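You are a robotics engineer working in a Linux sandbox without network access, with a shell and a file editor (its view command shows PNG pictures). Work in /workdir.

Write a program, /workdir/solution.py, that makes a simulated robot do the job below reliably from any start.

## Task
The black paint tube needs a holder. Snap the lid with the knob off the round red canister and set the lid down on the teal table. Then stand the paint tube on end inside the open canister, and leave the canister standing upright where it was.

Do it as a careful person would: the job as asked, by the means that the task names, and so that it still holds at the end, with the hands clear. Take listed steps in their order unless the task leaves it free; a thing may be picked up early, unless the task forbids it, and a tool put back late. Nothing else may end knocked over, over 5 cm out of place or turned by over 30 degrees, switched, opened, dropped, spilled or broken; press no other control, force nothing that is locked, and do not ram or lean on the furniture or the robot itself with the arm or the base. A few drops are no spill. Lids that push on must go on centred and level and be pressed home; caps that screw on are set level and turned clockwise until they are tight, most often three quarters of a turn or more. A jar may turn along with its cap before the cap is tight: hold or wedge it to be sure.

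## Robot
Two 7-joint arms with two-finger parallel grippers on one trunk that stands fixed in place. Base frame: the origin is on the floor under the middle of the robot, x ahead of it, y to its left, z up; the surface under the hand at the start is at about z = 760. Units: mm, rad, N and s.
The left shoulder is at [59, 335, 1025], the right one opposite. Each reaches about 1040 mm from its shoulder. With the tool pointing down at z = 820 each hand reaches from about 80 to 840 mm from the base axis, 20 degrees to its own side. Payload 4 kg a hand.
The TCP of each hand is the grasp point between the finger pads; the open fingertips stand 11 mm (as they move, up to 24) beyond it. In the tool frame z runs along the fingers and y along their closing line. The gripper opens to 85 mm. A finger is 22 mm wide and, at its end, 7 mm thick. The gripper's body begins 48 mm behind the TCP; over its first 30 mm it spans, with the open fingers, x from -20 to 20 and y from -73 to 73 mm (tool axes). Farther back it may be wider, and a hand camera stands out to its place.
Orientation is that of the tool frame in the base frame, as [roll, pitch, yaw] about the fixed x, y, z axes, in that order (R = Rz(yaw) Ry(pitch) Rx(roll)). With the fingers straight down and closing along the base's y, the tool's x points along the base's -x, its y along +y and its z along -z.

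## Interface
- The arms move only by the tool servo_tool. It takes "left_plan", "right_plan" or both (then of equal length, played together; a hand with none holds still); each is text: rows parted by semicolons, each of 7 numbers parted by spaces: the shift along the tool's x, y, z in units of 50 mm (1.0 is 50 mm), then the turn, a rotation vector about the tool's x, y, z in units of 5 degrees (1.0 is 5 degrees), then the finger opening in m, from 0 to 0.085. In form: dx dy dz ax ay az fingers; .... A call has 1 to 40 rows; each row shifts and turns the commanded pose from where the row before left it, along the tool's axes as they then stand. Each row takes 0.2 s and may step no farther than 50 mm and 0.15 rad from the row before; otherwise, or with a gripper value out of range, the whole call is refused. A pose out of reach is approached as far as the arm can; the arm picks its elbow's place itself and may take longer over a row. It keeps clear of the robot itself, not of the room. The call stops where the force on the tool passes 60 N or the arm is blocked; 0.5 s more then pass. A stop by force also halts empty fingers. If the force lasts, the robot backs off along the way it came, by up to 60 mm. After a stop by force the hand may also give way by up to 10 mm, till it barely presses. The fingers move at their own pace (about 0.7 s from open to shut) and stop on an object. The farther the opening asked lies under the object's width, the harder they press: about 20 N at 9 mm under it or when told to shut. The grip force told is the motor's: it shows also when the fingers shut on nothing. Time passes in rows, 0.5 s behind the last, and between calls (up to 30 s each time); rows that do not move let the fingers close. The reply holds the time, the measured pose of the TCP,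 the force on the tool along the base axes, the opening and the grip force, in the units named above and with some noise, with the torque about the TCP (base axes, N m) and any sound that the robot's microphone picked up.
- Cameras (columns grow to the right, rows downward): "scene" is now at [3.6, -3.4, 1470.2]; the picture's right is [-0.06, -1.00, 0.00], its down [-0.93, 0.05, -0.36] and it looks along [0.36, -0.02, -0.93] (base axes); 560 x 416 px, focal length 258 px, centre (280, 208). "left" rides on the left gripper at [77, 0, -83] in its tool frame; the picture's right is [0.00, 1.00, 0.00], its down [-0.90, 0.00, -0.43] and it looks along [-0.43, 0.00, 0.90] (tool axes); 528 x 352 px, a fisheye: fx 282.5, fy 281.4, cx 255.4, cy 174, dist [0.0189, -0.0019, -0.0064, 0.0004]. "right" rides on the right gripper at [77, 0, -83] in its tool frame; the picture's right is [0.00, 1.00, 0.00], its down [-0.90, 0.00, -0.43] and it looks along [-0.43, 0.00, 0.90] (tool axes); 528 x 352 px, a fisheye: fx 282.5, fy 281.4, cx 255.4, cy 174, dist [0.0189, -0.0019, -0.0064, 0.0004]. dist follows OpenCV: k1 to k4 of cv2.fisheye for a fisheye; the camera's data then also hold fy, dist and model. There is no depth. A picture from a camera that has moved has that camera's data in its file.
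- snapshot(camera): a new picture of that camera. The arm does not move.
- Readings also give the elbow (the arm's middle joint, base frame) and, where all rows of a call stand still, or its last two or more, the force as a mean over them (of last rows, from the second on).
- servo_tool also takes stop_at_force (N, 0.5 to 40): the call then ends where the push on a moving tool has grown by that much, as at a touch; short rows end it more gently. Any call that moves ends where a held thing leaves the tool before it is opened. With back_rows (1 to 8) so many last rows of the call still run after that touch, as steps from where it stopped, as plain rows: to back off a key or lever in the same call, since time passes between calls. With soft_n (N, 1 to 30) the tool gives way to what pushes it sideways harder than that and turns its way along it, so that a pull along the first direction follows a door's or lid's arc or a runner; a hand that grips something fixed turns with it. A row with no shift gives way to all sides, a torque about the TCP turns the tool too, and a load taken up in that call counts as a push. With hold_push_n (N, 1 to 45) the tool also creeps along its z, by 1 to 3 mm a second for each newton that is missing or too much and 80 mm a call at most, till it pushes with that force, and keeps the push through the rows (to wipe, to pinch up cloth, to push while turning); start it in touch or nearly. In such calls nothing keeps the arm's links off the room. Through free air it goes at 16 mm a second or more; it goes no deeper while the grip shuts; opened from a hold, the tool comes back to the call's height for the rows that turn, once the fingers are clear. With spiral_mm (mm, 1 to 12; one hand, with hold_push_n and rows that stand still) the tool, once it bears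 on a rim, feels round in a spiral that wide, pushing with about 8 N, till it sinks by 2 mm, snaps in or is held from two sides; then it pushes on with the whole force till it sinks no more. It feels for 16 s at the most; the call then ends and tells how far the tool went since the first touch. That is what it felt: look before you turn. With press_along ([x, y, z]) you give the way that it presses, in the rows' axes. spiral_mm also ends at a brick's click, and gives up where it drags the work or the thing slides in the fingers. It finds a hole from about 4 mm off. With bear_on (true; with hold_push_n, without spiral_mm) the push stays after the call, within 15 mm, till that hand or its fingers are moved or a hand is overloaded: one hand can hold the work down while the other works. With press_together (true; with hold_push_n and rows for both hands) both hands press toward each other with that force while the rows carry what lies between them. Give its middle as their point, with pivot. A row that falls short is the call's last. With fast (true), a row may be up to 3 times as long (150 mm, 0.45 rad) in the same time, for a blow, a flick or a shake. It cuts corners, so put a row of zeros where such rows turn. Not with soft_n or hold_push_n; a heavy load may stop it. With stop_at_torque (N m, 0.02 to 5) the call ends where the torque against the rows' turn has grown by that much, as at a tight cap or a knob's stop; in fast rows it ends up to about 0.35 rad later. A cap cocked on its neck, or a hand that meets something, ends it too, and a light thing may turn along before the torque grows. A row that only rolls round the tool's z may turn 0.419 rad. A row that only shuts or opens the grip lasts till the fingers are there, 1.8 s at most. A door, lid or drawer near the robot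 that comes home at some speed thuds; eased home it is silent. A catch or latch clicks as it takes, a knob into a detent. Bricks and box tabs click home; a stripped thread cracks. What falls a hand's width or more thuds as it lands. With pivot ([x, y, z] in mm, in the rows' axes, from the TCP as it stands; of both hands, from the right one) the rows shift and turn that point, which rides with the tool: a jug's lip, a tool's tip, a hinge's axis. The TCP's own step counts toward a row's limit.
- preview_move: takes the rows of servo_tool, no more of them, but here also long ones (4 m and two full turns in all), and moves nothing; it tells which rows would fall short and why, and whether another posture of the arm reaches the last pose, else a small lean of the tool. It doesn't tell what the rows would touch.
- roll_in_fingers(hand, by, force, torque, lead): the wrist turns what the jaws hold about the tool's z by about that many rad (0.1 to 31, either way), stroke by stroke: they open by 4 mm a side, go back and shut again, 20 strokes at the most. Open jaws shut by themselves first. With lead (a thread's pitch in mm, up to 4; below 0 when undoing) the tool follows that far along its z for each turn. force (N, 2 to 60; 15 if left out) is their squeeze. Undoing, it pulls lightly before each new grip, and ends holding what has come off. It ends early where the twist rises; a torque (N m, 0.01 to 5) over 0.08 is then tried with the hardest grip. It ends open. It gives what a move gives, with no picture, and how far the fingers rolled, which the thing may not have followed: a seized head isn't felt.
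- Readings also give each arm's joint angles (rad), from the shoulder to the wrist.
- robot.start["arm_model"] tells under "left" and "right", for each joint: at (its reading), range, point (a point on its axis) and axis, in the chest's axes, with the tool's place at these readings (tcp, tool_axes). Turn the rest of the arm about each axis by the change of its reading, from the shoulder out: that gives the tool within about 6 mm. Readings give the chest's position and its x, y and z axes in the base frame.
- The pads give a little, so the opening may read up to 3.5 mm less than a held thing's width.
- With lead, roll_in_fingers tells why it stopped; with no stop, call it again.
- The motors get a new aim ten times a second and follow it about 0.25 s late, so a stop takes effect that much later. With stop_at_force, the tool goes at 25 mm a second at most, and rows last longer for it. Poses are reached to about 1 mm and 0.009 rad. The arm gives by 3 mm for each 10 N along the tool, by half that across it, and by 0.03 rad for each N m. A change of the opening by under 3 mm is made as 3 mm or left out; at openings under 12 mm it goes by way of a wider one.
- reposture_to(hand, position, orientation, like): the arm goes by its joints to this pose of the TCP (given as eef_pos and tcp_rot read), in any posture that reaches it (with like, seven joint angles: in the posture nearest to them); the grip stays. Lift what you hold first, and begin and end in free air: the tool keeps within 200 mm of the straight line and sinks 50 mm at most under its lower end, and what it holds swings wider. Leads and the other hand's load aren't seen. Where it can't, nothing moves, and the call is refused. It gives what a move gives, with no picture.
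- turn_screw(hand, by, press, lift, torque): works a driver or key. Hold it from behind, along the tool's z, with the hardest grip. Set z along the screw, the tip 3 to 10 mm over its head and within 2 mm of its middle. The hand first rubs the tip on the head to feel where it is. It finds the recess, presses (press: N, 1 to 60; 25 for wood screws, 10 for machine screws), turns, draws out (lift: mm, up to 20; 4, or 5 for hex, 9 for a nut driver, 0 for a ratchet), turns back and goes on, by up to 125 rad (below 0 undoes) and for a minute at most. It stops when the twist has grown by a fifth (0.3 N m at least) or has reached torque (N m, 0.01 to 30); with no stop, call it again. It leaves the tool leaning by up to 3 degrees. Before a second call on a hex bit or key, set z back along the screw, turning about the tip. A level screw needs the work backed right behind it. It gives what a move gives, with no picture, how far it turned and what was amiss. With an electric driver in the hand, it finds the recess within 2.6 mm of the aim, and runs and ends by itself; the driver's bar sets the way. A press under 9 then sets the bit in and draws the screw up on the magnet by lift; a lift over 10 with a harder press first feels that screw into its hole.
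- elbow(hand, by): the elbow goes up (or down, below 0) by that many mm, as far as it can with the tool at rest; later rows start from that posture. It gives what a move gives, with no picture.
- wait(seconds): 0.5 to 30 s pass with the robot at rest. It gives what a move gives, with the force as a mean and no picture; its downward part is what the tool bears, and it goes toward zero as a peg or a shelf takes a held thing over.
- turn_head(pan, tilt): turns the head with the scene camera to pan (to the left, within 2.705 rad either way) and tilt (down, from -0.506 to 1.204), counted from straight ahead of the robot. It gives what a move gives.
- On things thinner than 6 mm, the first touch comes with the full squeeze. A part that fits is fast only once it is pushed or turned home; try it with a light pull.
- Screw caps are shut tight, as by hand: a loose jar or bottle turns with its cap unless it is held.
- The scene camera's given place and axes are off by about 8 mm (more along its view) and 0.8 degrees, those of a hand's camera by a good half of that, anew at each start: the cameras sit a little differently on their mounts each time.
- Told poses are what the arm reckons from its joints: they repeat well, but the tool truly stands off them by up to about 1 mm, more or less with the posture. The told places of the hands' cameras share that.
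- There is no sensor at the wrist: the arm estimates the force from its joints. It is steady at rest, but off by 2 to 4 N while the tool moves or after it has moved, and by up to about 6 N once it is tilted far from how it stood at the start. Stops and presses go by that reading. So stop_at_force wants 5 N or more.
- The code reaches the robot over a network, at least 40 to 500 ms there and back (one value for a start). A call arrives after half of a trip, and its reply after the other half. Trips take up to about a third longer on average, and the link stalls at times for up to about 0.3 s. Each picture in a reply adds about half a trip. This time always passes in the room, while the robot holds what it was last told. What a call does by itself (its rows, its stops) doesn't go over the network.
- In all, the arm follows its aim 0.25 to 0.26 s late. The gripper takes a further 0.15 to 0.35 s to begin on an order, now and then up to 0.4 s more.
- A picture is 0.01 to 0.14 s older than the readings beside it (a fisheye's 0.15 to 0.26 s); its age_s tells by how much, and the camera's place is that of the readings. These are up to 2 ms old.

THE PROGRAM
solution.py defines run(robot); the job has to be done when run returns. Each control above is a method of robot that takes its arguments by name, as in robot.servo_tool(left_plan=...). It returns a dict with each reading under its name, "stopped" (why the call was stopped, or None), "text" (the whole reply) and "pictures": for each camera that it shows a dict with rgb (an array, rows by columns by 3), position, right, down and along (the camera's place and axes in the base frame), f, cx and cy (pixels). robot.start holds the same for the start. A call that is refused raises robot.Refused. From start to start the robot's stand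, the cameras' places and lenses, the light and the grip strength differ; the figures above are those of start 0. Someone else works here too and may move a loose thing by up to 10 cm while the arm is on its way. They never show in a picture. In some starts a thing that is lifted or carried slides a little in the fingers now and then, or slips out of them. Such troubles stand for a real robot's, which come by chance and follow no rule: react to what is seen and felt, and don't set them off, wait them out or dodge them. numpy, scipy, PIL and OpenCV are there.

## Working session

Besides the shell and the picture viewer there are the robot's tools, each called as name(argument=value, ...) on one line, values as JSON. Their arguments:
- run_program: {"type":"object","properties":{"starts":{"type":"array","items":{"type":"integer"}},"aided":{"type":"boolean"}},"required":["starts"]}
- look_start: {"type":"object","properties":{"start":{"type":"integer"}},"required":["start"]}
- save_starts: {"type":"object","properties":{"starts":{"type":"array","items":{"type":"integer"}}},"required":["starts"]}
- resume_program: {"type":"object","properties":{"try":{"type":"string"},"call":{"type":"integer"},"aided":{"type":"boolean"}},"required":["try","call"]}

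Start 0 reads:
clock: 0.0
left_eef_pos: [433.4, 153.2, 1093.9]
left_tcp_rot: [-3.141, 0.0, -3.14]
left_force: [0.0, 0.0, 0.0]
left_moment: [0.0, 0.0, 0.0]
left_finger_gap: 85.2
left_grip_force: 0.1
left_joint angles: [-0.25, 0.405, -1.049, 1.401, 0.349, 1.531, 2.365]
left_elbow: [213.9, 377.9, 1414.0]
right_eef_pos: [479.1, -257.2, 1024.9]
right_tcp_rot: [-3.141, 0.002, 3.142]
right_force: [0.0, 0.0, 0.0]
right_moment: [0.0, 0.0, 0.0]
right_finger_gap: 85.2
right_grip_force: 0.2
right_joint angles: [-0.574, 0.574, -1.229, 1.543, 0.546, 1.41, 2.45]
right_elbow: [243.0, -459.9, 1381.0]
chest position: [-0.2, -0.1, 1024.8]
chest axes: [[1.0, 0.0004, 0.0], [-0.0004, 1.0, 0.0], [0.0, 0.0, 1.0]]
head pan, tilt: [-0.058, 1.201]
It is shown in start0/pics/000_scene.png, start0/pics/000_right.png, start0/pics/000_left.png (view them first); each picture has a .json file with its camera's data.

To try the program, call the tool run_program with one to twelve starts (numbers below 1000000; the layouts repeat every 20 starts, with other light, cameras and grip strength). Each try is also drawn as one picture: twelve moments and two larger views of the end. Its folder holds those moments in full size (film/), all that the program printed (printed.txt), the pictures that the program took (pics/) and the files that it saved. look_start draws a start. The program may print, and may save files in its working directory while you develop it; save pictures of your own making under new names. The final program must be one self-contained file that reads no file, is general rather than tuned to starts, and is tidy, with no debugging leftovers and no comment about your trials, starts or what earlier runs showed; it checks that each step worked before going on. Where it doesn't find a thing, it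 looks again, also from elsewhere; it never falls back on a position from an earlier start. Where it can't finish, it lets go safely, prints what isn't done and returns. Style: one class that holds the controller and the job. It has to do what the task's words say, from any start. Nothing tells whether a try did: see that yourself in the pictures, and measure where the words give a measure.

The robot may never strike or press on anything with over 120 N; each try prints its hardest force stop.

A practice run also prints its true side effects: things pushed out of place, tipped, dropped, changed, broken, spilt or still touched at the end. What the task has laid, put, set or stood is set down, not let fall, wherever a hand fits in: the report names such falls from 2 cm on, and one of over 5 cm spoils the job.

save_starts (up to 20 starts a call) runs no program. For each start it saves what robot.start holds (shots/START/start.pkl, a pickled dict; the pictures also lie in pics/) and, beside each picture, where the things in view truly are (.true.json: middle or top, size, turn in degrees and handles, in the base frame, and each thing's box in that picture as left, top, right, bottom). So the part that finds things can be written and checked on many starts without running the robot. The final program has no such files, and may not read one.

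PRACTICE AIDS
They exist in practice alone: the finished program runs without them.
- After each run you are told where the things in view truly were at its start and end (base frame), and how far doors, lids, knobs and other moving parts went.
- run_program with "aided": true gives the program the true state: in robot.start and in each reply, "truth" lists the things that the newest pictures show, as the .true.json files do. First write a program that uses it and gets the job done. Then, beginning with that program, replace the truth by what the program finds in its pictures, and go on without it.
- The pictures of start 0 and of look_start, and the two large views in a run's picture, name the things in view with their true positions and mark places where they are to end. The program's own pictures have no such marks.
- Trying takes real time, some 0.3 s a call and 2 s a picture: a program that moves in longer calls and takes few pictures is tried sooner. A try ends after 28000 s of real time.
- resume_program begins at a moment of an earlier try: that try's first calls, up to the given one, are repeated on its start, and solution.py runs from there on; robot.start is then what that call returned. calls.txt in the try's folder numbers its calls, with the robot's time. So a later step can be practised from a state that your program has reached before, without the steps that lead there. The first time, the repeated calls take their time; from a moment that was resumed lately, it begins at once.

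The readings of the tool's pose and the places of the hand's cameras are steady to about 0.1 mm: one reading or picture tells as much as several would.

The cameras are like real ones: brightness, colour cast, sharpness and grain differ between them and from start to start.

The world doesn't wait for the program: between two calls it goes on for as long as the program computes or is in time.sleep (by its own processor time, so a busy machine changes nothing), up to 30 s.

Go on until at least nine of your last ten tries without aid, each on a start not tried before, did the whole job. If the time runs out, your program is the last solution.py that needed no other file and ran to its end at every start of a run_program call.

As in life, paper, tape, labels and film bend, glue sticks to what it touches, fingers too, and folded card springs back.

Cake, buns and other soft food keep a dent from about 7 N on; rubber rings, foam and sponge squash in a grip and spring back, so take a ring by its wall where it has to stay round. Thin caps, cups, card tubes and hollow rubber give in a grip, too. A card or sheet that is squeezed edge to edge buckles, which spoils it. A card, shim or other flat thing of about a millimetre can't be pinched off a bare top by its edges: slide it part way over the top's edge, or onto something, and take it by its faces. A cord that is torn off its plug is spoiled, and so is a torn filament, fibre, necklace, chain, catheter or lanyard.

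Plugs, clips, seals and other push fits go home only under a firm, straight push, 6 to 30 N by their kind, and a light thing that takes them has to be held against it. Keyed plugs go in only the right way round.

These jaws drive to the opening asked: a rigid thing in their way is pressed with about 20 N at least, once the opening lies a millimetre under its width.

```bash
cd /workdir; ls -laR . | head -50; cat start0/pics/*.json; nproc; free -g
```

```text
.:
total 16
drwxr-xr-x  4 agent agent 4096 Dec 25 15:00 .
drwxr-xr-x 22 root  root  4096 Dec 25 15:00 ..
drwxr-xr-x  2 agent agent 4096 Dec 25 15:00 pics
drwxr-xr-x  3 agent agent 4096 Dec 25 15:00 start0

./pics:
total 8
drwxr-xr-x 2 agent agent 4096 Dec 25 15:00 .
drwxr-xr-x 4 agent agent 4096 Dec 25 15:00 ..

./start0:
total 12
drwxr-xr-x 3 agent agent 4096 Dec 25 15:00 .
drwxr-xr-x 4 agent agent 4096 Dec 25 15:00 ..
drwxr-xr-x 2 agent agent 4096 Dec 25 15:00 pics

./start0/pics:
total 912
drwxr-xr-x 2 agent agent   4096 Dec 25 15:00 .
drwxr-xr-x 3 agent agent   4096 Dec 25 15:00 ..
-rw-r--r-- 1 agent agent    271 Jan  1  1970 000_left.json
-rw-r--r-- 1 agent agent 280542 Jan  1  1970 000_left.png
-rw-r--r-- 1 agent agent    273 Jan  1  1970 000_right.json
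-rw-r--r-- 1 agent agent 288546 Jan  1  1970 000_right.png
-rw-r--r-- 1 agent agent    193 Jan  1  1970 000_scene.json
-rw-r--r-- 1 agent agent 337558 Jan  1  1970 000_scene.png
{"position": [356.8, 153.9, 1177.6], "right": [0.0006, 1.0, 0.0002], "down": [0.9035, -0.0007, 0.4285], "along": [0.4285, -0.0001, -0.9035], "f": 282.5, "cx": 255.4, "cy": 174.0, "fy": 281.4, "dist": [0.0189, -0.0019, -0.0064, 0.0004], "model": "fisheye", "age_s": 0.233}{"position": [401.8, -256.6, 1108.1], "right": [0.0015, 1.0, -0.0002], "down": [0.9029, -0.0012, 0.4299], "along": [0.4299, -0.0009, -0.9029], "f": 282.5, "cx": 255.4, "cy": 174.0, "fy": 281.4, "dist": [0.0189, -0.0019, -0.0064, 0.0004], "model": "fisheye", "age_s": 0.174}{"position": [3.6, -3.4, 1470.2], "right": [-0.0565, -0.9984, 0.0], "down": [-0.9306, 0.0527, -0.3624], "along": [0.3618, -0.0205, -0.932], "f": 258.3, "cx": 280.0, "cy": 208.0, "age_s": 0.131}2
               total        used        free      shared  buff/cache   available
Mem:               3           0           3           0           0           3
Swap:              0           0           0
```

View /workdir/start0/pics/000_scene.png

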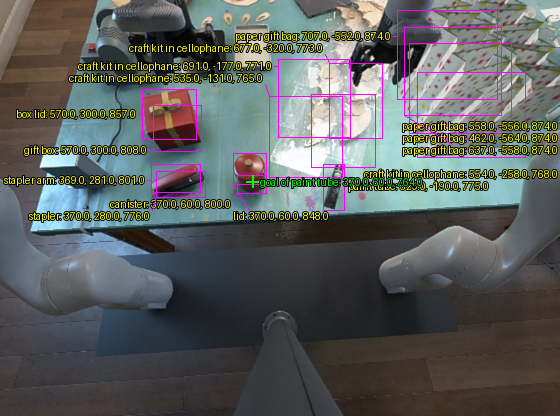

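View /workdir/start0/pics/000_right.png

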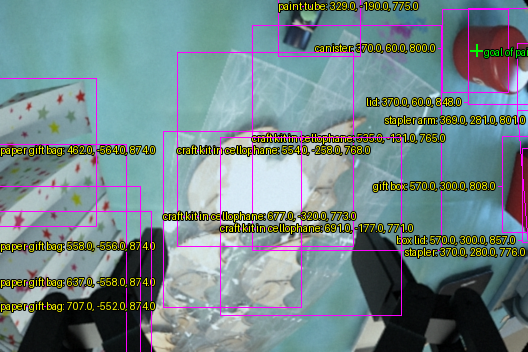

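View /workdir/start0/pics/000_left.png

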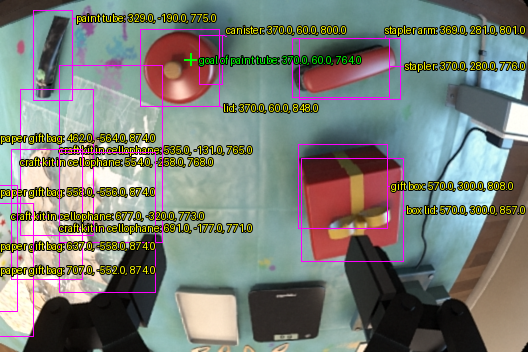

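save_starts(starts=[0,1,2,3,4,5,6,7,8,9,10,11,12,13,14,15,16,17,18,19])

```text
shots/0: start.pkl, pics/000_scene.true.json, pics/000_right.true.json, pics/000_left.true.json
shots/1: start.pkl, pics/000_scene.true.json, pics/000_right.true.json, pics/000_left.true.json
shots/2: start.pkl, pics/000_scene.true.json, pics/000_right.true.json, pics/000_left.true.json
shots/3: start.pkl, pics/000_scene.true.json, pics/000_right.true.json, pics/000_left.true.json
shots/4: start.pkl, pics/000_scene.true.json, pics/000_right.true.json, pics/000_left.true.json
shots/5: start.pkl, pics/000_scene.true.json, pics/000_right.true.json, pics/000_left.true.json
shots/6: start.pkl, pics/000_scene.true.json, pics/000_right.true.json, pics/000_left.true.json
shots/7: start.pkl, pics/000_scene.true.json, pics/000_right.true.json, pics/000_left.true.json
shots/8: start.pkl, pics/000_scene.true.json, pics/000_right.true.json, pics/000_left.true.json
shots/9: start.pkl, pics/000_scene.true.json, pics/000_right.true.json, pics/000_left.true.json
shots/10: start.pkl, pics/000_scene.true.json, pics/000_right.true.json, pics/000_left.true.json
shots/11: start.pkl, pics/000_scene.true.json, pics/000_right.true.json, pics/000_left.true.json
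shots/12: start.pkl, pics/000_scene.true.json, pics/000_right.true.json, pics/000_left.true.json
shots/13: start.pkl, pics/000_scene.true.json, pics/000_right.true.json, pics/000_left.true.json
shots/14: start.pkl, pics/000_scene.true.json, pics/000_right.true.json, pics/000_left.true.json
shots/15: start.pkl, pics/000_scene.true.json, pics/000_right.true.json, pics/000_left.true.json
shots/16: start.pkl, pics/000_scene.true.json, pics/000_right.true.json, pics/000_left.true.json
shots/17: start.pkl, pics/000_scene.true.json, pics/000_right.true.json, pics/000_left.true.json
shots/18: start.pkl, pics/000_scene.true.json, pics/000_right.true.json, pics/000_left.true.json
shots/19: start.pkl, pics/000_scene.true.json, pics/000_right.true.json, pics/000_left.true.json
```

```bash
cd /workdir; ls -R shots/0; cat shots/0/pics/000_scene.true.json; python3 -c "
import pickle
d=pickle.load(open('shots/0/start.pkl','rb'))
for k,v in d.items():
    if k=='pictures':
        for c,p in v.items(): print(c,{a:(b if a!='rgb' else b.shape) for a,b in p.items()})
    else: print(k,repr(v))
"; python3 -V; pip list 2>/dev/null
```

```text
shots/0:
pics
start.pkl

shots/0/pics:
000_left.json
000_left.png
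000_left.true.json
000_right.json
000_right.png
000_right.true.json
000_scene.json
000_scene.png
000_scene.true.json
{"time_s": 0.0, "things": [{"name": "canister", "centre": [370.0, 60.0, 800.0], "size": [86.0, 86.0, 80.0], "yaw": 90.0, "tilt": 0, "foot_top_z": [760.0, 840.0], "box": [237, 175, 266, 193]}, {"name": "paint tube", "centre": [329.0, -190.0, 775.0], "size": [139.0, 37.0, 32.0], "yaw": 160.0, "tilt": 1, "foot_top_z": [758.0, 793.0], "box": [323, 164, 344, 210]}, {"name": "oval tin", "top": [370.0, 60.0, 764.0], "size": [60.0, 60.0], "yaw": 90.0}, {"name": "craft kit in cellophane", "centre": [554.0, -258.0, 768.0], "size": [168.0, 270.0, 15.0], "yaw": 68.0, "tilt": 0, "foot_top_z": [760.0, 775.0], "box": [311, 94, 375, 167]}, {"name": "lid", "centre": [370.0, 60.0, 848.0], "size": [91.0, 91.0, 44.0], "yaw": 90.0, "tilt": 0, "foot_top_z": [826.0, 870.0], "handles": [[370.0, 60.0, 865.0]], "box": [233, 153, 266, 184]}, {"name": "craft kit in cellophane", "centre": [535.0, -131.0, 765.0], "size": [168.0, 290.0, 10.0], "yaw": 66.0, "tilt": 0, "foot_top_z": [760.0, 770.0], "box": [269, 96, 342, 177]}, {"name": "box lid", "centre": [570.0, 300.0, 857.0], "size": [139.0, 139.0, 52.0], "yaw": 102.0, "tilt": 0, "foot_top_z": [831.0, 883.0], "box": [142, 89, 196, 139]}, {"name": "stapler arm", "centre": [369.0, 281.0, 801.0], "handles": [[384.0, 243.0, 816.0]], "moves": "turns", "axis": [0.94, 0.34, 0.0], "pivot": [350.0, 336.0, 784.0], "now": -0.0, "shut_open": [0.0, 9.0], "box": [151, 164, 200, 192]}, {"name": "paper gift bag", "centre": [558.0, -556.0, 874.0], "corners": [[520.0, -492.0, 760.0], [520.0, -620.0, 760.0], [606.0, -622.0, 1003.0], [586.0, -492.0, 760.0]], "top_z": 1003.0, "box": [409, 43, 511, 133]}, {"name": "paper gift bag", "centre": [462.0, -564.0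, 874.0], "corners": [[426.0, -496.0, 760.0], [426.0, -624.0, 760.0], [504.0, -630.0, 1003.0], [492.0, -496.0, 760.0]], "top_z": 1003.0, "box": [417, 72, 525, 157]}, {"name": "craft kit in cellophane", "centre": [677.0, -320.0, 773.0], "size": [168.0, 320.0, 26.0], "yaw": 75.0, "tilt": 0, "foot_top_z": [760.0, 786.0], "box": [329, 63, 382, 138]}, {"name": "gift box", "centre": [570.0, 300.0, 808.0], "size": [131.0, 131.0, 97.0], "yaw": 102.0, "tilt": 0, "foot_top_z": [760.0, 857.0], "box": [153, 105, 201, 151]}, {"name": "craft kit in cellophane", "centre": [691.0, -177.0, 771.0], "size": [168.0, 330.0, 21.0], "yaw": 66.0, "tilt": 0, "foot_top_z": [760.0, 781.0], "box": [278, 59, 350, 137]}, {"name": "stapler", "centre": [370.0, 280.0, 776.0], "size": [150.0, 38.0, 32.0], "yaw": 110.0, "tilt": 0, "foot_top_z": [760.0, 792.0], "box": [156, 171, 205, 197]}, {"name": "paper gift bag", "centre": [637.0, -558.0, 874.0], "corners": [[598.0, -492.0, 760.0], [598.0, -620.0, 760.0], [668.0, -618.0, 1003.0], [675.0, -494.0, 1003.0]], "top_z": 1003.0, "box": [404, 27, 501, 115]}, {"name": "paper gift bag", "centre": [707.0, -552.0, 874.0], "corners": [[670.0, -484.0, 760.0], [688.0, -632.0, 1003.0], [732.0, -612.0, 760.0], [748.0, -485.0, 1003.0]], "top_z": 1003.0, "box": [397, 10, 497, 99]}]}stopped None
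text 'clock: 0.0\nleft_eef_pos: [433.4, 153.2, 1093.9]\nleft_tcp_rot: [-3.141, 0.0, -3.14]\nleft_force: [0.0, 0.0, 0.0]\nleft_moment: [0.0, 0.0, 0.0]\nleft_finger_gap: 85.2\nleft_grip_force: 0.1\nleft_joint angles: [-0.25, 0.405, -1.049, 1.401, 0.349, 1.531, 2.365]\nleft_elbow: [213.9, 377.9, 1414.0]\nright_eef_pos: [479.1, -257.2, 1024.9]\nright_tcp_rot: [-3.141, 0.002, 3.142]\nright_force: [0.0, 0.0, 0.0]\nright_moment: [0.0, 0.0, 0.0]\nright_finger_gap: 85.2\nright_grip_force: 0.2\nright_joint angles: [-0.574, 0.574, -1.229, 1.543, 0.546, 1.41, 2.45]\nright_elbow: [243.0, -459.9, 1381.0]\nchest position: [-0.2, -0.1, 1024.8]\nchest axes: [[1.0, 0.0004, 0.0], [-0.0004, 1.0, 0.0], [0.0, 0.0, 1.0]]\nhead pan, tilt: [-0.058, 1.201]'
clock 0.0
left_eef_pos [433.4, 153.2, 1093.9]
left_tcp_rot [-3.141, 0.0, -3.14]
left_force [0.0, 0.0, 0.0]
left_moment [0.0, 0.0, 0.0]
left_finger_gap 85.2
left_grip_force 0.1
left_joint angles [-0.25, 0.405, -1.049, 1.401, 0.349, 1.531, 2.365]
left_elbow [213.9, 377.9, 1414.0]
right_eef_pos [479.1, -257.2, 1024.9]
right_tcp_rot [-3.141, 0.002, 3.142]
right_force [0.0, 0.0, 0.0]
right_moment [0.0, 0.0, 0.0]
right_finger_gap 85.2
right_grip_force 0.2
right_joint angles [-0.574, 0.574, -1.229, 1.543, 0.546, 1.41, 2.45]
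right_elbow [243.0, -459.9, 1381.0]
chest position [-0.2, -0.1, 1024.8]
chest axes [[1.0, 0.0004, 0.0], [-0.0004, 1.0, 0.0], [0.0, 0.0, 1.0]]
head pan, tilt [-0.058, 1.201]
scene {'position': array([   3.6,   -3.4, 1470.2]), 'right': array([-0.0565, -0.9984,  0.    ]), 'down': array([-0.9306,  0.0527, -0.3624]), 'along': array([ 0.3618, -0.0205, -0.932 ]), 'f': 258.3, 'cx': 280.0, 'cy': 208.0, 'age_s': 0.131, 'rgb': (416, 560, 3)}
right {'position': array([ 401.8, -256.6, 1108.1]), 'right': array([ 1.5e-03,  1.0e+00, -2.0e-04]), 'down': array([ 0.9029, -0.0012,  0.4299]), 'along': array([ 4.299e-01, -9.000e-04, -9.029e-01]), 'f': 282.5, 'cx': 255.4, 'cy': 174.0, 'fy': 281.4, 'dist': array([ 0.0189, -0.0019, -0.0064,  0.0004]), 'model': 'fisheye', 'age_s': 0.174, 'rgb': (352, 528, 3)}
left {'position': array([ 356.8,  153.9, 1177.6]), 'right': array([6.e-04, 1.e+00, 2.e-04]), 'down': array([ 9.035e-01, -7.000e-04,  4.285e-01]), 'along': array([ 4.285e-01, -1.000e-04, -9.035e-01]), 'f': 282.5, 'cx': 255.4, 'cy': 174.0, 'fy': 281.4, 'dist': array([ 0.0189, -0.0019, -0.0064,  0.0004]), 'model': 'fisheye', 'age_s': 0.233, 'rgb': (352, 528, 3)}
arm_model {'left': {'at': [-0.24906, 0.40561, -1.04877, 1.40185, 0.34907, 1.531, 2.36405], 'range': [[-3.05433, 3.05433], [-2.19911, 2.19911], [-3.05433, 3.05433], [0.03491, 2.53073], [-3.05433, 3.05433], [-2.04204, 2.04204], [-3.05433, 3.05433]], 'point': [[60.0, 330.0, -128.4], [58.7, 335.2, 0.0], [137.6, 361.8, 193.3], [213.9, 378.0, 388.8], [358.3, 227.6, 382.7], [433.6, 153.3, 378.5], [433.5, 153.1, 211.1]], 'axis': [[0.0, 0.0, -1.0], [-0.2464, 0.9692, 0.0], [0.3825, 0.0973, 0.9188], [0.649, 0.6795, -0.3421], [0.7126, -0.7005, -0.0396], [0.701, 0.7131, -0.0003], [-0.0001, -0.0004, -1.0]], 'slides': [False, False, False, False, False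, False, False], 'tcp': [433.5, 153.1, 69.0], 'tool_axes': [[-1.0, -0.0007, 0.0001], [-0.0007, 1.0, -0.0004], [-0.0001, -0.0004, -1.0]]}, 'right': {'at': [-0.57421, 0.57491, -1.22801, 1.54217, 0.54681, 1.41092, 2.45062], 'range': [[-3.05433, 3.05433], [-2.19911, 2.19911], [-3.05433, 3.05433], [0.03491, 2.53073], [-3.05433, 3.05433], [-2.04204, 2.04204], [-3.05433, 3.05433]], 'point': [[60.0, -330.0, -128.4], [57.1, -334.5, 0.0], [149.7, -402.0, 176.6], [242.7, -459.6, 356.4], [398.3, -324.0, 326.6], [478.8, -257.3, 309.8], [478.9, -257.2, 142.3]], 'axis': [[0.0, 0.0, 1.0], [0.5432, 0.8396, 0.0], [-0.4566, 0.2954, -0.8392], [-0.4811, 0.7115, 0.5122], [-0.7612, -0.6289, 0.1586], [-0.6371, 0.7708, -0.0014], [-0.0014, 0.0006, 1.0]], 'slides': [False, False, False, False, False, False, False], 'tcp': [479.1, -257.3, 0.3], 'tool_axes': [[-1.0, 0.0001, -0.0014], [0.0001, 1.0, -0.0006], [0.0014, -0.0006, -1.0]]}}
Python 3.13.15
```

```bash
cd /workdir; python3 -c "
import json,pickle
for s in range(20):
    T={}
    for c in ['scene','left','right']:
        for t in json.load(open(f'shots/{s}/pics/000_{c}.true.json'))['things']:
            T.setdefault((t['name'],tuple(t.get('centre',t.get('top',[])))),t)
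    d=pickle.load(open(f'shots/{s}/start.pkl','rb'))
    print('---',s,d['left_eef_pos'],d['right_eef_pos'],d['head pan, tilt'],d['chest position'],d['pictures']['scene']['position'])
    for k,t in T.items():
        if k[0] in('canister','lid','paint tube','oval tin'): print('  ',{a:b for a,b in t.items() if a!='box'})
    print('   others:',[(k[0],[int(x) for x in k[1]]) for k in T if k[0] not in('canister','lid','paint tube','oval tin')])
"; python3 -c "import cv2,scipy,numpy;print(cv2.__version__,scipy.__version__,numpy.__version__)"
```

```text
--- 0 [433.4, 153.2, 1093.9] [479.1, -257.2, 1024.9] [-0.058, 1.201] [-0.2, -0.1, 1024.8] [   3.6   -3.4 1470.2]
   {'name': 'canister', 'centre': [370.0, 60.0, 800.0], 'size': [86.0, 86.0, 80.0], 'yaw': 90.0, 'tilt': 0, 'foot_top_z': [760.0, 840.0]}
   {'name': 'paint tube', 'centre': [329.0, -190.0, 775.0], 'size': [139.0, 37.0, 32.0], 'yaw': 160.0, 'tilt': 1, 'foot_top_z': [758.0, 793.0]}
   {'name': 'oval tin', 'top': [370.0, 60.0, 764.0], 'size': [60.0, 60.0], 'yaw': 90.0}
   {'name': 'lid', 'centre': [370.0, 60.0, 848.0], 'size': [91.0, 91.0, 44.0], 'yaw': 90.0, 'tilt': 0, 'foot_top_z': [826.0, 870.0], 'handles': [[370.0, 60.0, 865.0]]}
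   others: [('craft kit in cellophane', [554, -258, 768]), ('craft kit in cellophane', [535, -131, 765]), ('box lid', [570, 300, 857]), ('stapler arm', [369, 281, 801]), ('paper gift bag', [558, -556, 874]), ('paper gift bag', [462, -564, 874]), ('craft kit in cellophane', [677, -320, 773]), ('gift box', [570, 300, 808]), ('craft kit in cellophane', [691, -177, 771]), ('stapler', [370, 280, 776]), ('paper gift bag', [637, -558, 874]), ('paper gift bag', [707, -552, 874])]
--- 1 [412.7, 203.1, 1082.5] [450.7, -92.4, 1095.9] [-0.372, 0.981] [0.0, 0.1, 1025.0] [  15.5  -27.8 1485.2]
   {'name': 'canister', 'centre': [420.0, 110.0, 800.0], 'size': [86.0, 86.0, 80.0], 'yaw': 90.0, 'tilt': 0, 'foot_top_z': [760.0, 840.0]}
   {'name': 'paint tube', 'centre': [379.0, -140.0, 775.0], 'size': [139.0, 37.0, 32.0], 'yaw': 160.0, 'tilt': 1, 'foot_top_z': [758.0, 793.0]}
   {'name': 'lid', 'centre': [420.0, 110.0, 848.0], 'size': [91.0, 91.0, 44.0], 'yaw': 90.0, 'tilt': 0, 'foot_top_z': [826.0, 870.0], 'handles': [[420.0, 110.0, 865.0]]}
   others: [('stapler arm', [419, 331, 801]), ('box lid', [620, 350, 857]), ('stapler', [420, 330, 776]), ('craft kit in cellophane', [585, -81, 765]), ('gift box', [620, 350, 808]), ('craft kit in cellophane', [604, -208, 768])]
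--- 2 [394.3, 236.1, 1116.6] [451.8, -88.5, 1114.1] [-0.126, 1.15] [-0.1, 0.1, 1024.8] [   7.4   -8.  1473.4]
   {'name': 'canister', 'centre': [370.0, 110.0, 800.0], 'size': [86.0, 86.0, 80.0], 'yaw': 90.0, 'tilt': 0, 'foot_top_z': [760.0, 840.0]}
   {'name': 'paint tube', 'centre': [329.0, -140.0, 775.0], 'size': [139.0, 37.0, 32.0], 'yaw': 160.0, 'tilt': 1, 'foot_top_z': [758.0, 793.0]}
   {'name': 'lid', 'centre': [370.0, 110.0, 848.0], 'size': [91.0, 91.0, 44.0], 'yaw': 90.0, 'tilt': 0, 'foot_top_z': [826.0, 870.0], 'handles': [[370.0, 110.0, 865.0]]}
   others: [('stapler arm', [370, 331, 801]), ('box lid', [570, 350, 857]), ('stapler', [370, 330, 776]), ('craft kit in cellophane', [535, -81, 765]), ('gift box', [570, 350, 808]), ('craft kit in cellophane', [554, -208, 768])]
--- 3 [400.4, 225.9, 1110.7] [440.8, -131.0, 1109.6] [0.244, 1.058] [0.1, -0.0, 1024.7] [  12.9   17.2 1479.5]
   {'name': 'canister', 'centre': [320.0, 110.0, 800.0], 'size': [86.0, 86.0, 80.0], 'yaw': 90.0, 'tilt': 0, 'foot_top_z': [760.0, 840.0]}
   {'name': 'paint tube', 'centre': [279.0, -140.0, 775.0], 'size': [139.0, 37.0, 32.0], 'yaw': 160.0, 'tilt': 1, 'foot_top_z': [758.0, 793.0]}
   {'name': 'lid', 'centre': [320.0, 110.0, 848.0], 'size': [91.0, 91.0, 44.0], 'yaw': 90.0, 'tilt': 0, 'foot_top_z': [826.0, 870.0], 'handles': [[320.0, 110.0, 865.0]]}
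   others: [('box lid', [520, 350, 857]), ('stapler arm', [319, 331, 801]), ('craft kit in cellophane', [485, -81, 765]), ('gift box', [520, 350, 808]), ('craft kit in cellophane', [504, -208, 768]), ('stapler', [320, 330, 776]), ('craft kit in cellophane', [641, -127, 771]), ('craft kit in cellophane', [627, -270, 773]), ('paper gift bag', [508, -506, 874])]
--- 4 [414.7, 199.2, 1095.1] [419.1, -189.9, 1109.1] [-0.298, 0.984] [-0.1, 0.2, 1025.0] [  17.   -22.5 1484.9]
   {'name': 'canister', 'centre': [370.0, 60.0, 800.0], 'size': [86.0, 86.0, 80.0], 'yaw': 90.0, 'tilt': 0, 'foot_top_z': [760.0, 840.0]}
   {'name': 'paint tube', 'centre': [329.0, -190.0, 775.0], 'size': [139.0, 37.0, 32.0], 'yaw': 160.0, 'tilt': 1, 'foot_top_z': [758.0, 793.0]}
   {'name': 'lid', 'centre': [370.0, 60.0, 848.0], 'size': [91.0, 91.0, 44.0], 'yaw': 90.0, 'tilt': 0, 'foot_top_z': [826.0, 870.0], 'handles': [[370.0, 60.0, 865.0]]}
   others: [('box lid', [570, 300, 857]), ('stapler arm', [370, 281, 801]), ('stapler', [370, 280, 776]), ('gift box', [570, 300, 808]), ('craft kit in cellophane', [535, -131, 765]), ('craft kit in cellophane', [554, -258, 768]), ('disc sander plug', [432, 550, 845]), ('paper gift bag', [461, -564, 874])]
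--- 5 [461.7, 288.3, 1041.2] [517.8, -164.1, 1021.5] [-0.354, 0.859] [-0.1, -0.1, 1024.8] [  23.4  -29.4 1495.2]
   {'name': 'canister', 'centre': [420.0, 110.0, 800.0], 'size': [86.0, 86.0, 80.0], 'yaw': 90.0, 'tilt': 0, 'foot_top_z': [760.0, 840.0]}
   {'name': 'paint tube', 'centre': [379.0, -140.0, 775.0], 'size': [139.0, 37.0, 32.0], 'yaw': 160.0, 'tilt': 1, 'foot_top_z': [758.0, 793.0]}
   {'name': 'oval tin', 'top': [420.0, 110.0, 764.0], 'size': [60.0, 60.0], 'yaw': 90.0}
   {'name': 'lid', 'centre': [420.0, 110.0, 848.0], 'size': [91.0, 91.0, 44.0], 'yaw': 90.0, 'tilt': 0, 'foot_top_z': [826.0, 870.0], 'handles': [[420.0, 110.0, 865.0]]}
   others: [('stapler arm', [419, 331, 801]), ('box lid', [620, 350, 857]), ('craft kit in cellophane', [585, -81, 765]), ('craft kit in cellophane', [604, -208, 768]), ('stapler', [420, 330, 776]), ('gift box', [620, 350, 808]), ('craft kit in cellophane', [741, -127, 771]), ('disc sander plug', [482, 600, 845]), ('craft kit in cellophane', [727, -270, 773]), ('paper gift bag', [512, -514, 874]), ('paper gift bag', [608, -506, 874]), ('paper gift bag', [687, -508, 874])]
--- 6 [511.4, 363.2, 1044.0] [510.4, -186.0, 1035.9] [-0.112, 1.061] [0.0, -0.2, 1024.9] [  14.4   -7.9 1479.4]
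   {'name': 'canister', 'centre': [370.0, 110.0, 800.0], 'size': [86.0, 86.0, 80.0], 'yaw': 90.0, 'tilt': 0, 'foot_top_z': [760.0, 840.0]}
   {'name': 'paint tube', 'centre': [329.0, -140.0, 775.0], 'size': [139.0, 37.0, 32.0], 'yaw': 160.0, 'tilt': 1, 'foot_top_z': [758.0, 793.0]}
   {'name': 'oval tin', 'top': [370.0, 110.0, 764.0], 'size': [60.0, 60.0], 'yaw': 90.0}
   {'name': 'lid', 'centre': [370.0, 110.0, 848.0], 'size': [91.0, 91.0, 44.0], 'yaw': 90.0, 'tilt': 0, 'foot_top_z': [826.0, 870.0], 'handles': [[370.0, 110.0, 865.0]]}
   others: [('box lid', [570, 350, 857]), ('gift box', [570, 350, 808]), ('craft kit in cellophane', [554, -208, 768]), ('craft kit in cellophane', [535, -81, 765]), ('stapler arm', [370, 331, 801]), ('stapler', [370, 330, 776]), ('disc sander plug', [432, 600, 845]), ('craft kit in cellophane', [691, -127, 771]), ('craft kit in cellophane', [677, -270, 773]), ('disc sander cord', [593, 572, 768]), ('paper gift bag', [558, -507, 874]), ('paper gift bag', [461, -514, 874])]
--- 7 [496.1, 353.7, 1089.6] [434.2, -151.9, 1122.6] [0.222, 1.075] [0.2, 0.0, 1025.0] [  12.1   15.3 1478.3]
   {'name': 'canister', 'centre': [320.0, 110.0, 800.0], 'size': [86.0, 86.0, 80.0], 'yaw': 90.0, 'tilt': 0, 'foot_top_z': [760.0, 840.0]}
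   {'name': 'paint tube', 'centre': [279.0, -140.0, 775.0], 'size': [139.0, 37.0, 32.0], 'yaw': 160.0, 'tilt': 1, 'foot_top_z': [758.0, 793.0]}
   {'name': 'lid', 'centre': [320.0, 110.0, 848.0], 'size': [91.0, 91.0, 44.0], 'yaw': 90.0, 'tilt': 0, 'foot_top_z': [826.0, 870.0], 'handles': [[320.0, 110.0, 865.0]]}
   others: [('box lid', [520, 350, 857]), ('gift box', [520, 350, 808]), ('stapler arm', [320, 331, 801]), ('disc sander plug', [382, 600, 845]), ('craft kit in cellophane', [485, -81, 765]), ('stapler', [320, 330, 776]), ('craft kit in cellophane', [504, -208, 768]), ('disc sander cord', [543, 572, 768]), ('craft kit in cellophane', [641, -127, 771]), ('paper gift bag', [508, -507, 874]), ('craft kit in cellophane', [627, -270, 773]), ('paper gift bag', [411, -514, 874])]
--- 8 [436.0, 148.0, 1109.2] [492.1, -232.0, 1055.6] [-0.223, 0.948] [-0.0, -0.1, 1024.6] [  21.   -17.5 1487.9]
   {'name': 'canister', 'centre': [370.0, 60.0, 800.0], 'size': [86.0, 86.0, 80.0], 'yaw': 90.0, 'tilt': 0, 'foot_top_z': [760.0, 840.0]}
   {'name': 'paint tube', 'centre': [329.0, -190.0, 775.0], 'size': [139.0, 37.0, 32.0], 'yaw': 160.0, 'tilt': 1, 'foot_top_z': [758.0, 793.0]}
   {'name': 'oval tin', 'top': [370.0, 60.0, 764.0], 'size': [60.0, 60.0], 'yaw': 90.0}
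   {'name': 'lid', 'centre': [370.0, 60.0, 848.0], 'size': [91.0, 91.0, 44.0], 'yaw': 90.0, 'tilt': 0, 'foot_top_z': [826.0, 870.0], 'handles': [[370.0, 60.0, 865.0]]}
   others: [('craft kit in cellophane', [554, -258, 768]), ('craft kit in cellophane', [535, -131, 765]), ('box lid', [570, 300, 857]), ('stapler arm', [369, 281, 801]), ('craft kit in cellophane', [691, -177, 771]), ('gift box', [570, 300, 808]), ('craft kit in cellophane', [677, -320, 773]), ('stapler', [370, 280, 776]), ('paper gift bag', [558, -556, 874]), ('paper gift bag', [462, -564, 874]), ('paper gift bag', [637, -558, 874]), ('paper gift bag', [707, -552, 874])]
--- 9 [488.8, 237.2, 1042.0] [440.4, -133.4, 1048.7] [0.19, 0.962] [-0.0, -0.1, 1024.9] [  20.5   14.8 1486.6]
   {'name': 'canister', 'centre': [420.0, 110.0, 800.0], 'size': [86.0, 86.0, 80.0], 'yaw': 90.0, 'tilt': 0, 'foot_top_z': [760.0, 840.0]}
   {'name': 'paint tube', 'centre': [379.0, -140.0, 775.0], 'size': [139.0, 37.0, 32.0], 'yaw': 160.0, 'tilt': 1, 'foot_top_z': [758.0, 793.0]}
   {'name': 'lid', 'centre': [420.0, 110.0, 848.0], 'size': [91.0, 91.0, 44.0], 'yaw': 90.0, 'tilt': 0, 'foot_top_z': [826.0, 870.0], 'handles': [[420.0, 110.0, 865.0]]}
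   others: [('box lid', [620, 350, 857]), ('stapler arm', [419, 331, 801]), ('gift box', [620, 350, 808]), ('stapler', [420, 330, 776]), ('craft kit in cellophane', [585, -81, 765]), ('craft kit in cellophane', [604, -208, 768]), ('disc sander plug', [482, 600, 845]), ('paper gift bag', [512, -514, 874]), ('craft kit in cellophane', [741, -127, 771]), ('paper gift bag', [608, -506, 874])]
--- 10 [485.1, 244.6, 1070.6] [438.1, -139.2, 1068.1] [-0.309, 0.939] [-0.1, 0.1, 1024.9] [  19.7  -24.2 1488.4]
   {'name': 'canister', 'centre': [370.0, 110.0, 800.0], 'size': [86.0, 86.0, 80.0], 'yaw': 90.0, 'tilt': 0, 'foot_top_z': [760.0, 840.0]}
   {'name': 'paint tube', 'centre': [329.0, -140.0, 775.0], 'size': [139.0, 37.0, 32.0], 'yaw': 160.0, 'tilt': 1, 'foot_top_z': [758.0, 793.0]}
   {'name': 'lid', 'centre': [370.0, 110.0, 848.0], 'size': [91.0, 91.0, 44.0], 'yaw': 90.0, 'tilt': 0, 'foot_top_z': [826.0, 870.0], 'handles': [[370.0, 110.0, 865.0]]}
   others: [('box lid', [570, 350, 857]), ('stapler arm', [369, 331, 801]), ('gift box', [570, 350, 808]), ('craft kit in cellophane', [535, -81, 765]), ('stapler', [370, 330, 776]), ('craft kit in cellophane', [554, -208, 768]), ('craft kit in cellophane', [691, -127, 771]), ('disc sander plug', [432, 600, 845]), ('paper gift bag', [462, -514, 874]), ('paper gift bag', [558, -506, 874]), ('craft kit in cellophane', [677, -270, 773])]
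--- 11 [473.5, 266.3, 1047.8] [442.5, -124.9, 1075.8] [-0.314, 1.073] [-0.0, -0.2, 1025.0] [  10.4  -21.7 1478.4]
   {'name': 'canister', 'centre': [320.0, 110.0, 800.0], 'size': [86.0, 86.0, 80.0], 'yaw': 90.0, 'tilt': 0, 'foot_top_z': [760.0, 840.0]}
   {'name': 'paint tube', 'centre': [279.0, -140.0, 775.0], 'size': [139.0, 37.0, 32.0], 'yaw': 160.0, 'tilt': 1, 'foot_top_z': [758.0, 793.0]}
   {'name': 'lid', 'centre': [320.0, 110.0, 848.0], 'size': [91.0, 91.0, 44.0], 'yaw': 90.0, 'tilt': 0, 'foot_top_z': [826.0, 870.0], 'handles': [[320.0, 110.0, 865.0]]}
   others: [('box lid', [520, 350, 857]), ('gift box', [520, 350, 808]), ('stapler arm', [320, 331, 801]), ('craft kit in cellophane', [485, -81, 765]), ('stapler', [320, 330, 776]), ('craft kit in cellophane', [504, -208, 768]), ('craft kit in cellophane', [641, -127, 771]), ('disc sander plug', [382, 600, 845]), ('craft kit in cellophane', [627, -270, 773]), ('disc sander cord', [543, 572, 768]), ('paper gift bag', [508, -507, 874]), ('paper gift bag', [411, -514, 874])]
--- 12 [541.1, 372.7, 1041.3] [445.6, -111.9, 1046.5] [0.164, 1.044] [0.0, 0.1, 1024.8] [  15.1   11.9 1480.5]
   {'name': 'canister', 'centre': [420.0, 110.0, 800.0], 'size': [86.0, 86.0, 80.0], 'yaw': 90.0, 'tilt': 0, 'foot_top_z': [760.0, 840.0]}
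   {'name': 'paint tube', 'centre': [379.0, -140.0, 775.0], 'size': [139.0, 37.0, 32.0], 'yaw': 160.0, 'tilt': 1, 'foot_top_z': [758.0, 793.0]}
   {'name': 'oval tin', 'top': [420.0, 110.0, 764.0], 'size': [60.0, 60.0], 'yaw': 90.0}
   {'name': 'lid', 'centre': [420.0, 110.0, 848.0], 'size': [91.0, 91.0, 44.0], 'yaw': 90.0, 'tilt': 0, 'foot_top_z': [826.0, 870.0], 'handles': [[420.0, 110.0, 865.0]]}
   others: [('box lid', [620, 350, 857]), ('gift box', [620, 350, 808]), ('stapler arm', [420, 331, 801]), ('stapler', [420, 330, 776]), ('disc sander plug', [482, 600, 845]), ('craft kit in cellophane', [585, -81, 765]), ('craft kit in cellophane', [604, -208, 768]), ('disc sander cord', [643, 572, 768]), ('craft kit in cellophane', [741, -127, 771]), ('paper gift bag', [511, -514, 874])]
--- 13 [480.2, 256.4, 1069.7] [448.2, -102.5, 1115.5] [0.188, 1.047] [-0.0, -0.0, 1024.7] [  14.7   13.5 1480.3]
   {'name': 'canister', 'centre': [370.0, 110.0, 800.0], 'size': [86.0, 86.0, 80.0], 'yaw': 90.0, 'tilt': 0, 'foot_top_z': [760.0, 840.0]}
   {'name': 'paint tube', 'centre': [329.0, -140.0, 775.0], 'size': [139.0, 37.0, 32.0], 'yaw': 160.0, 'tilt': 1, 'foot_top_z': [758.0, 793.0]}
   {'name': 'lid', 'centre': [370.0, 110.0, 848.0], 'size': [91.0, 91.0, 44.0], 'yaw': 90.0, 'tilt': 0, 'foot_top_z': [826.0, 870.0], 'handles': [[370.0, 110.0, 865.0]]}
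   others: [('box lid', [570, 350, 857]), ('stapler arm', [369, 331, 801]), ('gift box', [570, 350, 808]), ('stapler', [370, 330, 776]), ('craft kit in cellophane', [535, -81, 765]), ('craft kit in cellophane', [554, -208, 768]), ('disc sander plug', [432, 600, 845])]
--- 14 [464.7, 281.6, 1095.4] [440.1, -133.5, 1121.8] [-0.194, 1.005] [-0.2, 0.1, 1025.0] [  17.6  -14.4 1483.4]
   {'name': 'canister', 'centre': [320.0, 110.0, 800.0], 'size': [86.0, 86.0, 80.0], 'yaw': 90.0, 'tilt': 0, 'foot_top_z': [760.0, 840.0]}
   {'name': 'paint tube', 'centre': [279.0, -140.0, 775.0], 'size': [139.0, 37.0, 32.0], 'yaw': 160.0, 'tilt': 1, 'foot_top_z': [758.0, 793.0]}
   {'name': 'lid', 'centre': [320.0, 110.0, 848.0], 'size': [91.0, 91.0, 44.0], 'yaw': 90.0, 'tilt': 0, 'foot_top_z': [826.0, 870.0], 'handles': [[320.0, 110.0, 865.0]]}
   others: [('box lid', [520, 350, 857]), ('gift box', [520, 350, 808]), ('stapler arm', [319, 331, 801]), ('craft kit in cellophane', [485, -81, 765]), ('stapler', [320, 330, 776]), ('craft kit in cellophane', [504, -208, 768]), ('disc sander plug', [382, 600, 845]), ('craft kit in cellophane', [641, -127, 771]), ('disc sander cord', [543, 572, 768]), ('craft kit in cellophane', [627, -270, 773])]
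--- 15 [481.3, 346.9, 1021.0] [447.6, -103.0, 1040.6] [-0.382, 0.97] [-0.1, -0.1, 1024.8] [  15.9  -28.9 1486.1]
   {'name': 'canister', 'centre': [370.0, 110.0, 800.0], 'size': [86.0, 86.0, 80.0], 'yaw': 90.0, 'tilt': 0, 'foot_top_z': [760.0, 840.0]}
   {'name': 'paint tube', 'centre': [329.0, -140.0, 775.0], 'size': [139.0, 37.0, 32.0], 'yaw': 160.0, 'tilt': 1, 'foot_top_z': [758.0, 793.0]}
   {'name': 'lid', 'centre': [370.0, 110.0, 848.0], 'size': [91.0, 91.0, 44.0], 'yaw': 90.0, 'tilt': 0, 'foot_top_z': [826.0, 870.0], 'handles': [[370.0, 110.0, 865.0]]}
   others: [('box lid', [570, 350, 857]), ('gift box', [570, 350, 808]), ('stapler arm', [370, 331, 801]), ('stapler', [370, 330, 776]), ('craft kit in cellophane', [535, -81, 765]), ('disc sander plug', [432, 600, 845]), ('craft kit in cellophane', [554, -208, 768]), ('disc sander cord', [593, 572, 768]), ('craft kit in cellophane', [691, -127, 771]), ('craft kit in cellophane', [677, -270, 773]), ('paper gift bag', [461, -514, 874])]
--- 16 [455.4, 296.9, 1099.6] [529.0, -125.2, 1024.7] [-0.124, 1.012] [-0.1, 0.2, 1024.6] [  17.9   -9.2 1482.9]
   {'name': 'canister', 'centre': [320.0, 110.0, 800.0], 'size': [86.0, 86.0, 80.0], 'yaw': 90.0, 'tilt': 0, 'foot_top_z': [760.0, 840.0]}
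   {'name': 'paint tube', 'centre': [279.0, -140.0, 775.0], 'size': [139.0, 37.0, 32.0], 'yaw': 160.0, 'tilt': 1, 'foot_top_z': [758.0, 793.0]}
   {'name': 'oval tin', 'top': [320.0, 110.0, 764.0], 'size': [60.0, 60.0], 'yaw': 90.0}
   {'name': 'lid', 'centre': [320.0, 110.0, 848.0], 'size': [91.0, 91.0, 44.0], 'yaw': 90.0, 'tilt': 0, 'foot_top_z': [826.0, 870.0], 'handles': [[320.0, 110.0, 865.0]]}
   others: [('box lid', [520, 350, 857]), ('craft kit in cellophane', [485, -81, 765]), ('craft kit in cellophane', [504, -208, 768]), ('craft kit in cellophane', [641, -127, 771]), ('gift box', [520, 350, 808]), ('stapler arm', [320, 331, 801]), ('craft kit in cellophane', [627, -270, 773]), ('stapler', [320, 330, 776]), ('disc sander plug', [382, 600, 845]), ('paper gift bag', [508, -507, 874]), ('paper gift bag', [587, -509, 874]), ('paper gift bag', [657, -502, 874])]
--- 17 [502.5, 333.3, 1032.2] [514.7, -174.8, 1032.1] [-0.192, 1.0] [-0.1, -0.1, 1024.8] [  17.9  -14.3 1483.7]
   {'name': 'canister', 'centre': [320.0, 110.0, 800.0], 'size': [86.0, 86.0, 80.0], 'yaw': 90.0, 'tilt': 0, 'foot_top_z': [760.0, 840.0]}
   {'name': 'paint tube', 'centre': [279.0, -140.0, 775.0], 'size': [139.0, 37.0, 32.0], 'yaw': 160.0, 'tilt': 1, 'foot_top_z': [758.0, 793.0]}
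   {'name': 'oval tin', 'top': [320.0, 110.0, 764.0], 'size': [60.0, 60.0], 'yaw': 90.0}
   {'name': 'lid', 'centre': [320.0, 110.0, 848.0], 'size': [91.0, 91.0, 44.0], 'yaw': 90.0, 'tilt': 0, 'foot_top_z': [826.0, 870.0], 'handles': [[320.0, 110.0, 865.0]]}
   others: [('box lid', [520, 350, 857]), ('gift box', [520, 350, 808]), ('craft kit in cellophane', [504, -208, 768]), ('craft kit in cellophane', [485, -81, 765]), ('stapler arm', [320, 331, 801]), ('craft kit in cellophane', [641, -127, 771]), ('craft kit in cellophane', [627, -270, 773]), ('stapler', [320, 330, 776]), ('disc sander plug', [382, 600, 845]), ('disc sander cord', [543, 572, 768]), ('paper gift bag', [508, -507, 874]), ('paper gift bag', [587, -509, 874])]
--- 18 [528.3, 318.1, 1038.9] [441.2, -129.0, 1115.9] [0.283, 1.178] [0.1, 0.0, 1024.9] [   3.    17.1 1471.5]
   {'name': 'canister', 'centre': [320.0, 110.0, 800.0], 'size': [86.0, 86.0, 80.0], 'yaw': 90.0, 'tilt': 0, 'foot_top_z': [760.0, 840.0]}
   {'name': 'paint tube', 'centre': [279.0, -140.0, 775.0], 'size': [139.0, 37.0, 32.0], 'yaw': 160.0, 'tilt': 1, 'foot_top_z': [758.0, 793.0]}
   {'name': 'oval tin', 'top': [320.0, 110.0, 764.0], 'size': [60.0, 60.0], 'yaw': 90.0}
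   {'name': 'lid', 'centre': [320.0, 110.0, 848.0], 'size': [91.0, 91.0, 44.0], 'yaw': 90.0, 'tilt': 0, 'foot_top_z': [826.0, 870.0], 'handles': [[320.0, 110.0, 865.0]]}
   others: [('box lid', [520, 350, 857]), ('gift box', [520, 350, 808]), ('stapler arm', [320, 331, 801]), ('stapler', [320, 330, 776]), ('craft kit in cellophane', [485, -81, 765]), ('disc sander plug', [382, 600, 845]), ('disc sander cord', [543, 572, 768]), ('craft kit in cellophane', [504, -208, 768]), ('craft kit in cellophane', [641, -127, 771]), ('kitchen scale', [870, 280, 769]), ('craft kit in cellophane', [627, -270, 773])]
--- 19 [403.8, 221.0, 1093.6] [445.4, -113.8, 1087.9] [-0.18, 1.031] [0.1, -0.0, 1024.7] [  15.9  -13.  1481.5]
   {'name': 'canister', 'centre': [320.0, 110.0, 800.0], 'size': [86.0, 86.0, 80.0], 'yaw': 90.0, 'tilt': 0, 'foot_top_z': [760.0, 840.0]}
   {'name': 'paint tube', 'centre': [279.0, -140.0, 775.0], 'size': [139.0, 37.0, 32.0], 'yaw': 160.0, 'tilt': 1, 'foot_top_z': [758.0, 793.0]}
   {'name': 'lid', 'centre': [320.0, 110.0, 848.0], 'size': [91.0, 91.0, 44.0], 'yaw': 90.0, 'tilt': 0, 'foot_top_z': [826.0, 870.0], 'handles': [[320.0, 110.0, 865.0]]}
   others: [('box lid', [520, 350, 857]), ('stapler arm', [320, 331, 801]), ('craft kit in cellophane', [485, -81, 765]), ('gift box', [520, 350, 808]), ('craft kit in cellophane', [504, -208, 768]), ('stapler', [320, 330, 776]), ('craft kit in cellophane', [641, -127, 771]), ('craft kit in cellophane', [627, -270, 773])]
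4.12.0 1.16.1 2.3.5
```

```bash
cd /workdir; mkdir -p v; python3 -c "
import pickle,numpy as np,cv2
for k in range(4):
    ims=[]
    for s in range(k*6,min(20,k*6+6)):
        d=pickle.load(open(f'shots/{s}/start.pkl','rb'))
        im=d['pictures']['scene']['rgb'][:300,:,::-1].copy()
        cv2.putText(im,str(s),(5,290),0,1,(0,255,255),2)
        ims.append(im)
    while len(ims)<6: ims.append(ims[0]*0)
    cv2.imwrite(f'v/m{k}.png',np.vstack([np.hstack(ims[i:i+2]) for i in (0,2,4)]))
"
```

```text
(no output)
```

View /workdir/v/m0.png

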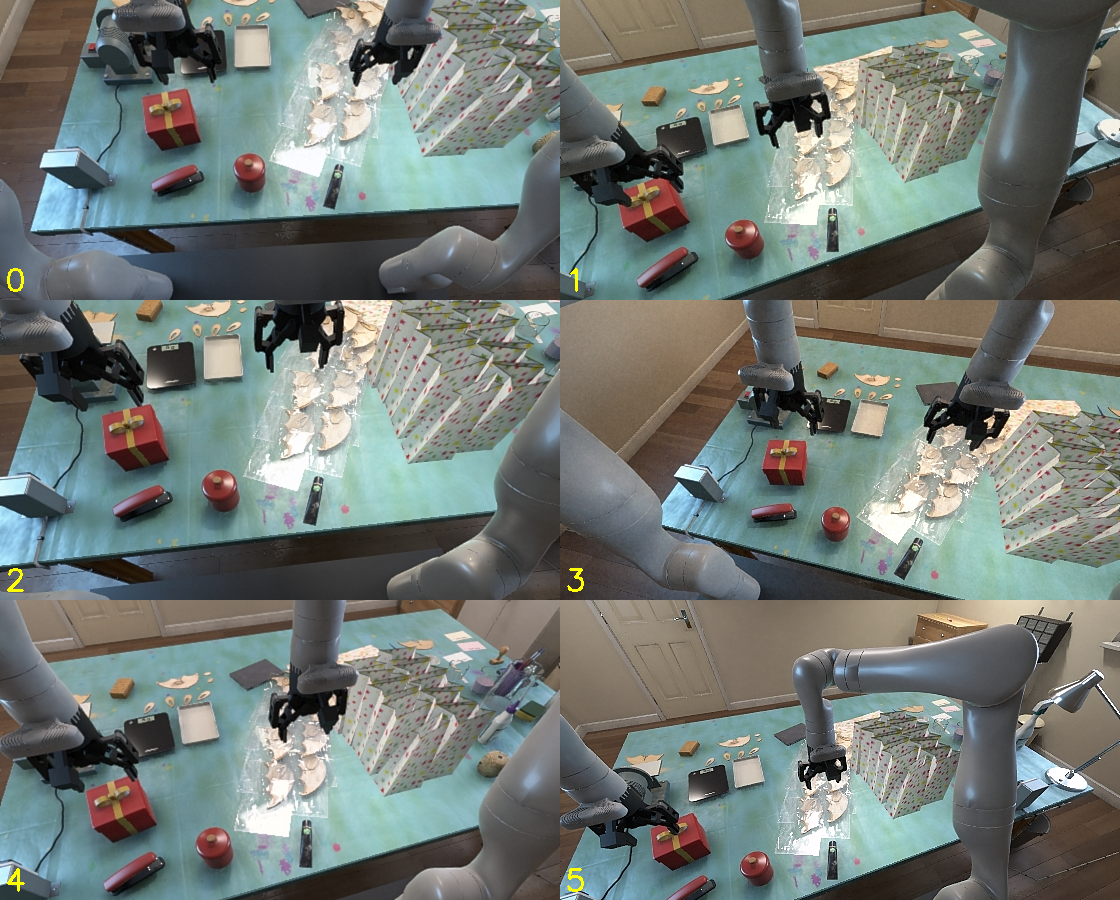

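```bash
cd /workdir; python3 -c "
import pickle,numpy as np,cv2
d=pickle.load(open(f'shots/0/start.pkl','rb'))
a=cv2.resize(d['pictures']['scene']['rgb'][:260,:,::-1],None,fx=2.5,fy=2.5,interpolation=cv2.INTER_CUBIC)
b=cv2.resize(d['pictures']['left']['rgb'][:170,:280,::-1],None,fx=5,fy=5,interpolation=cv2.INTER_CUBIC)
cv2.imwrite('v/a.png',np.vstack([a,b]))
"
```

```text
(no output)
```

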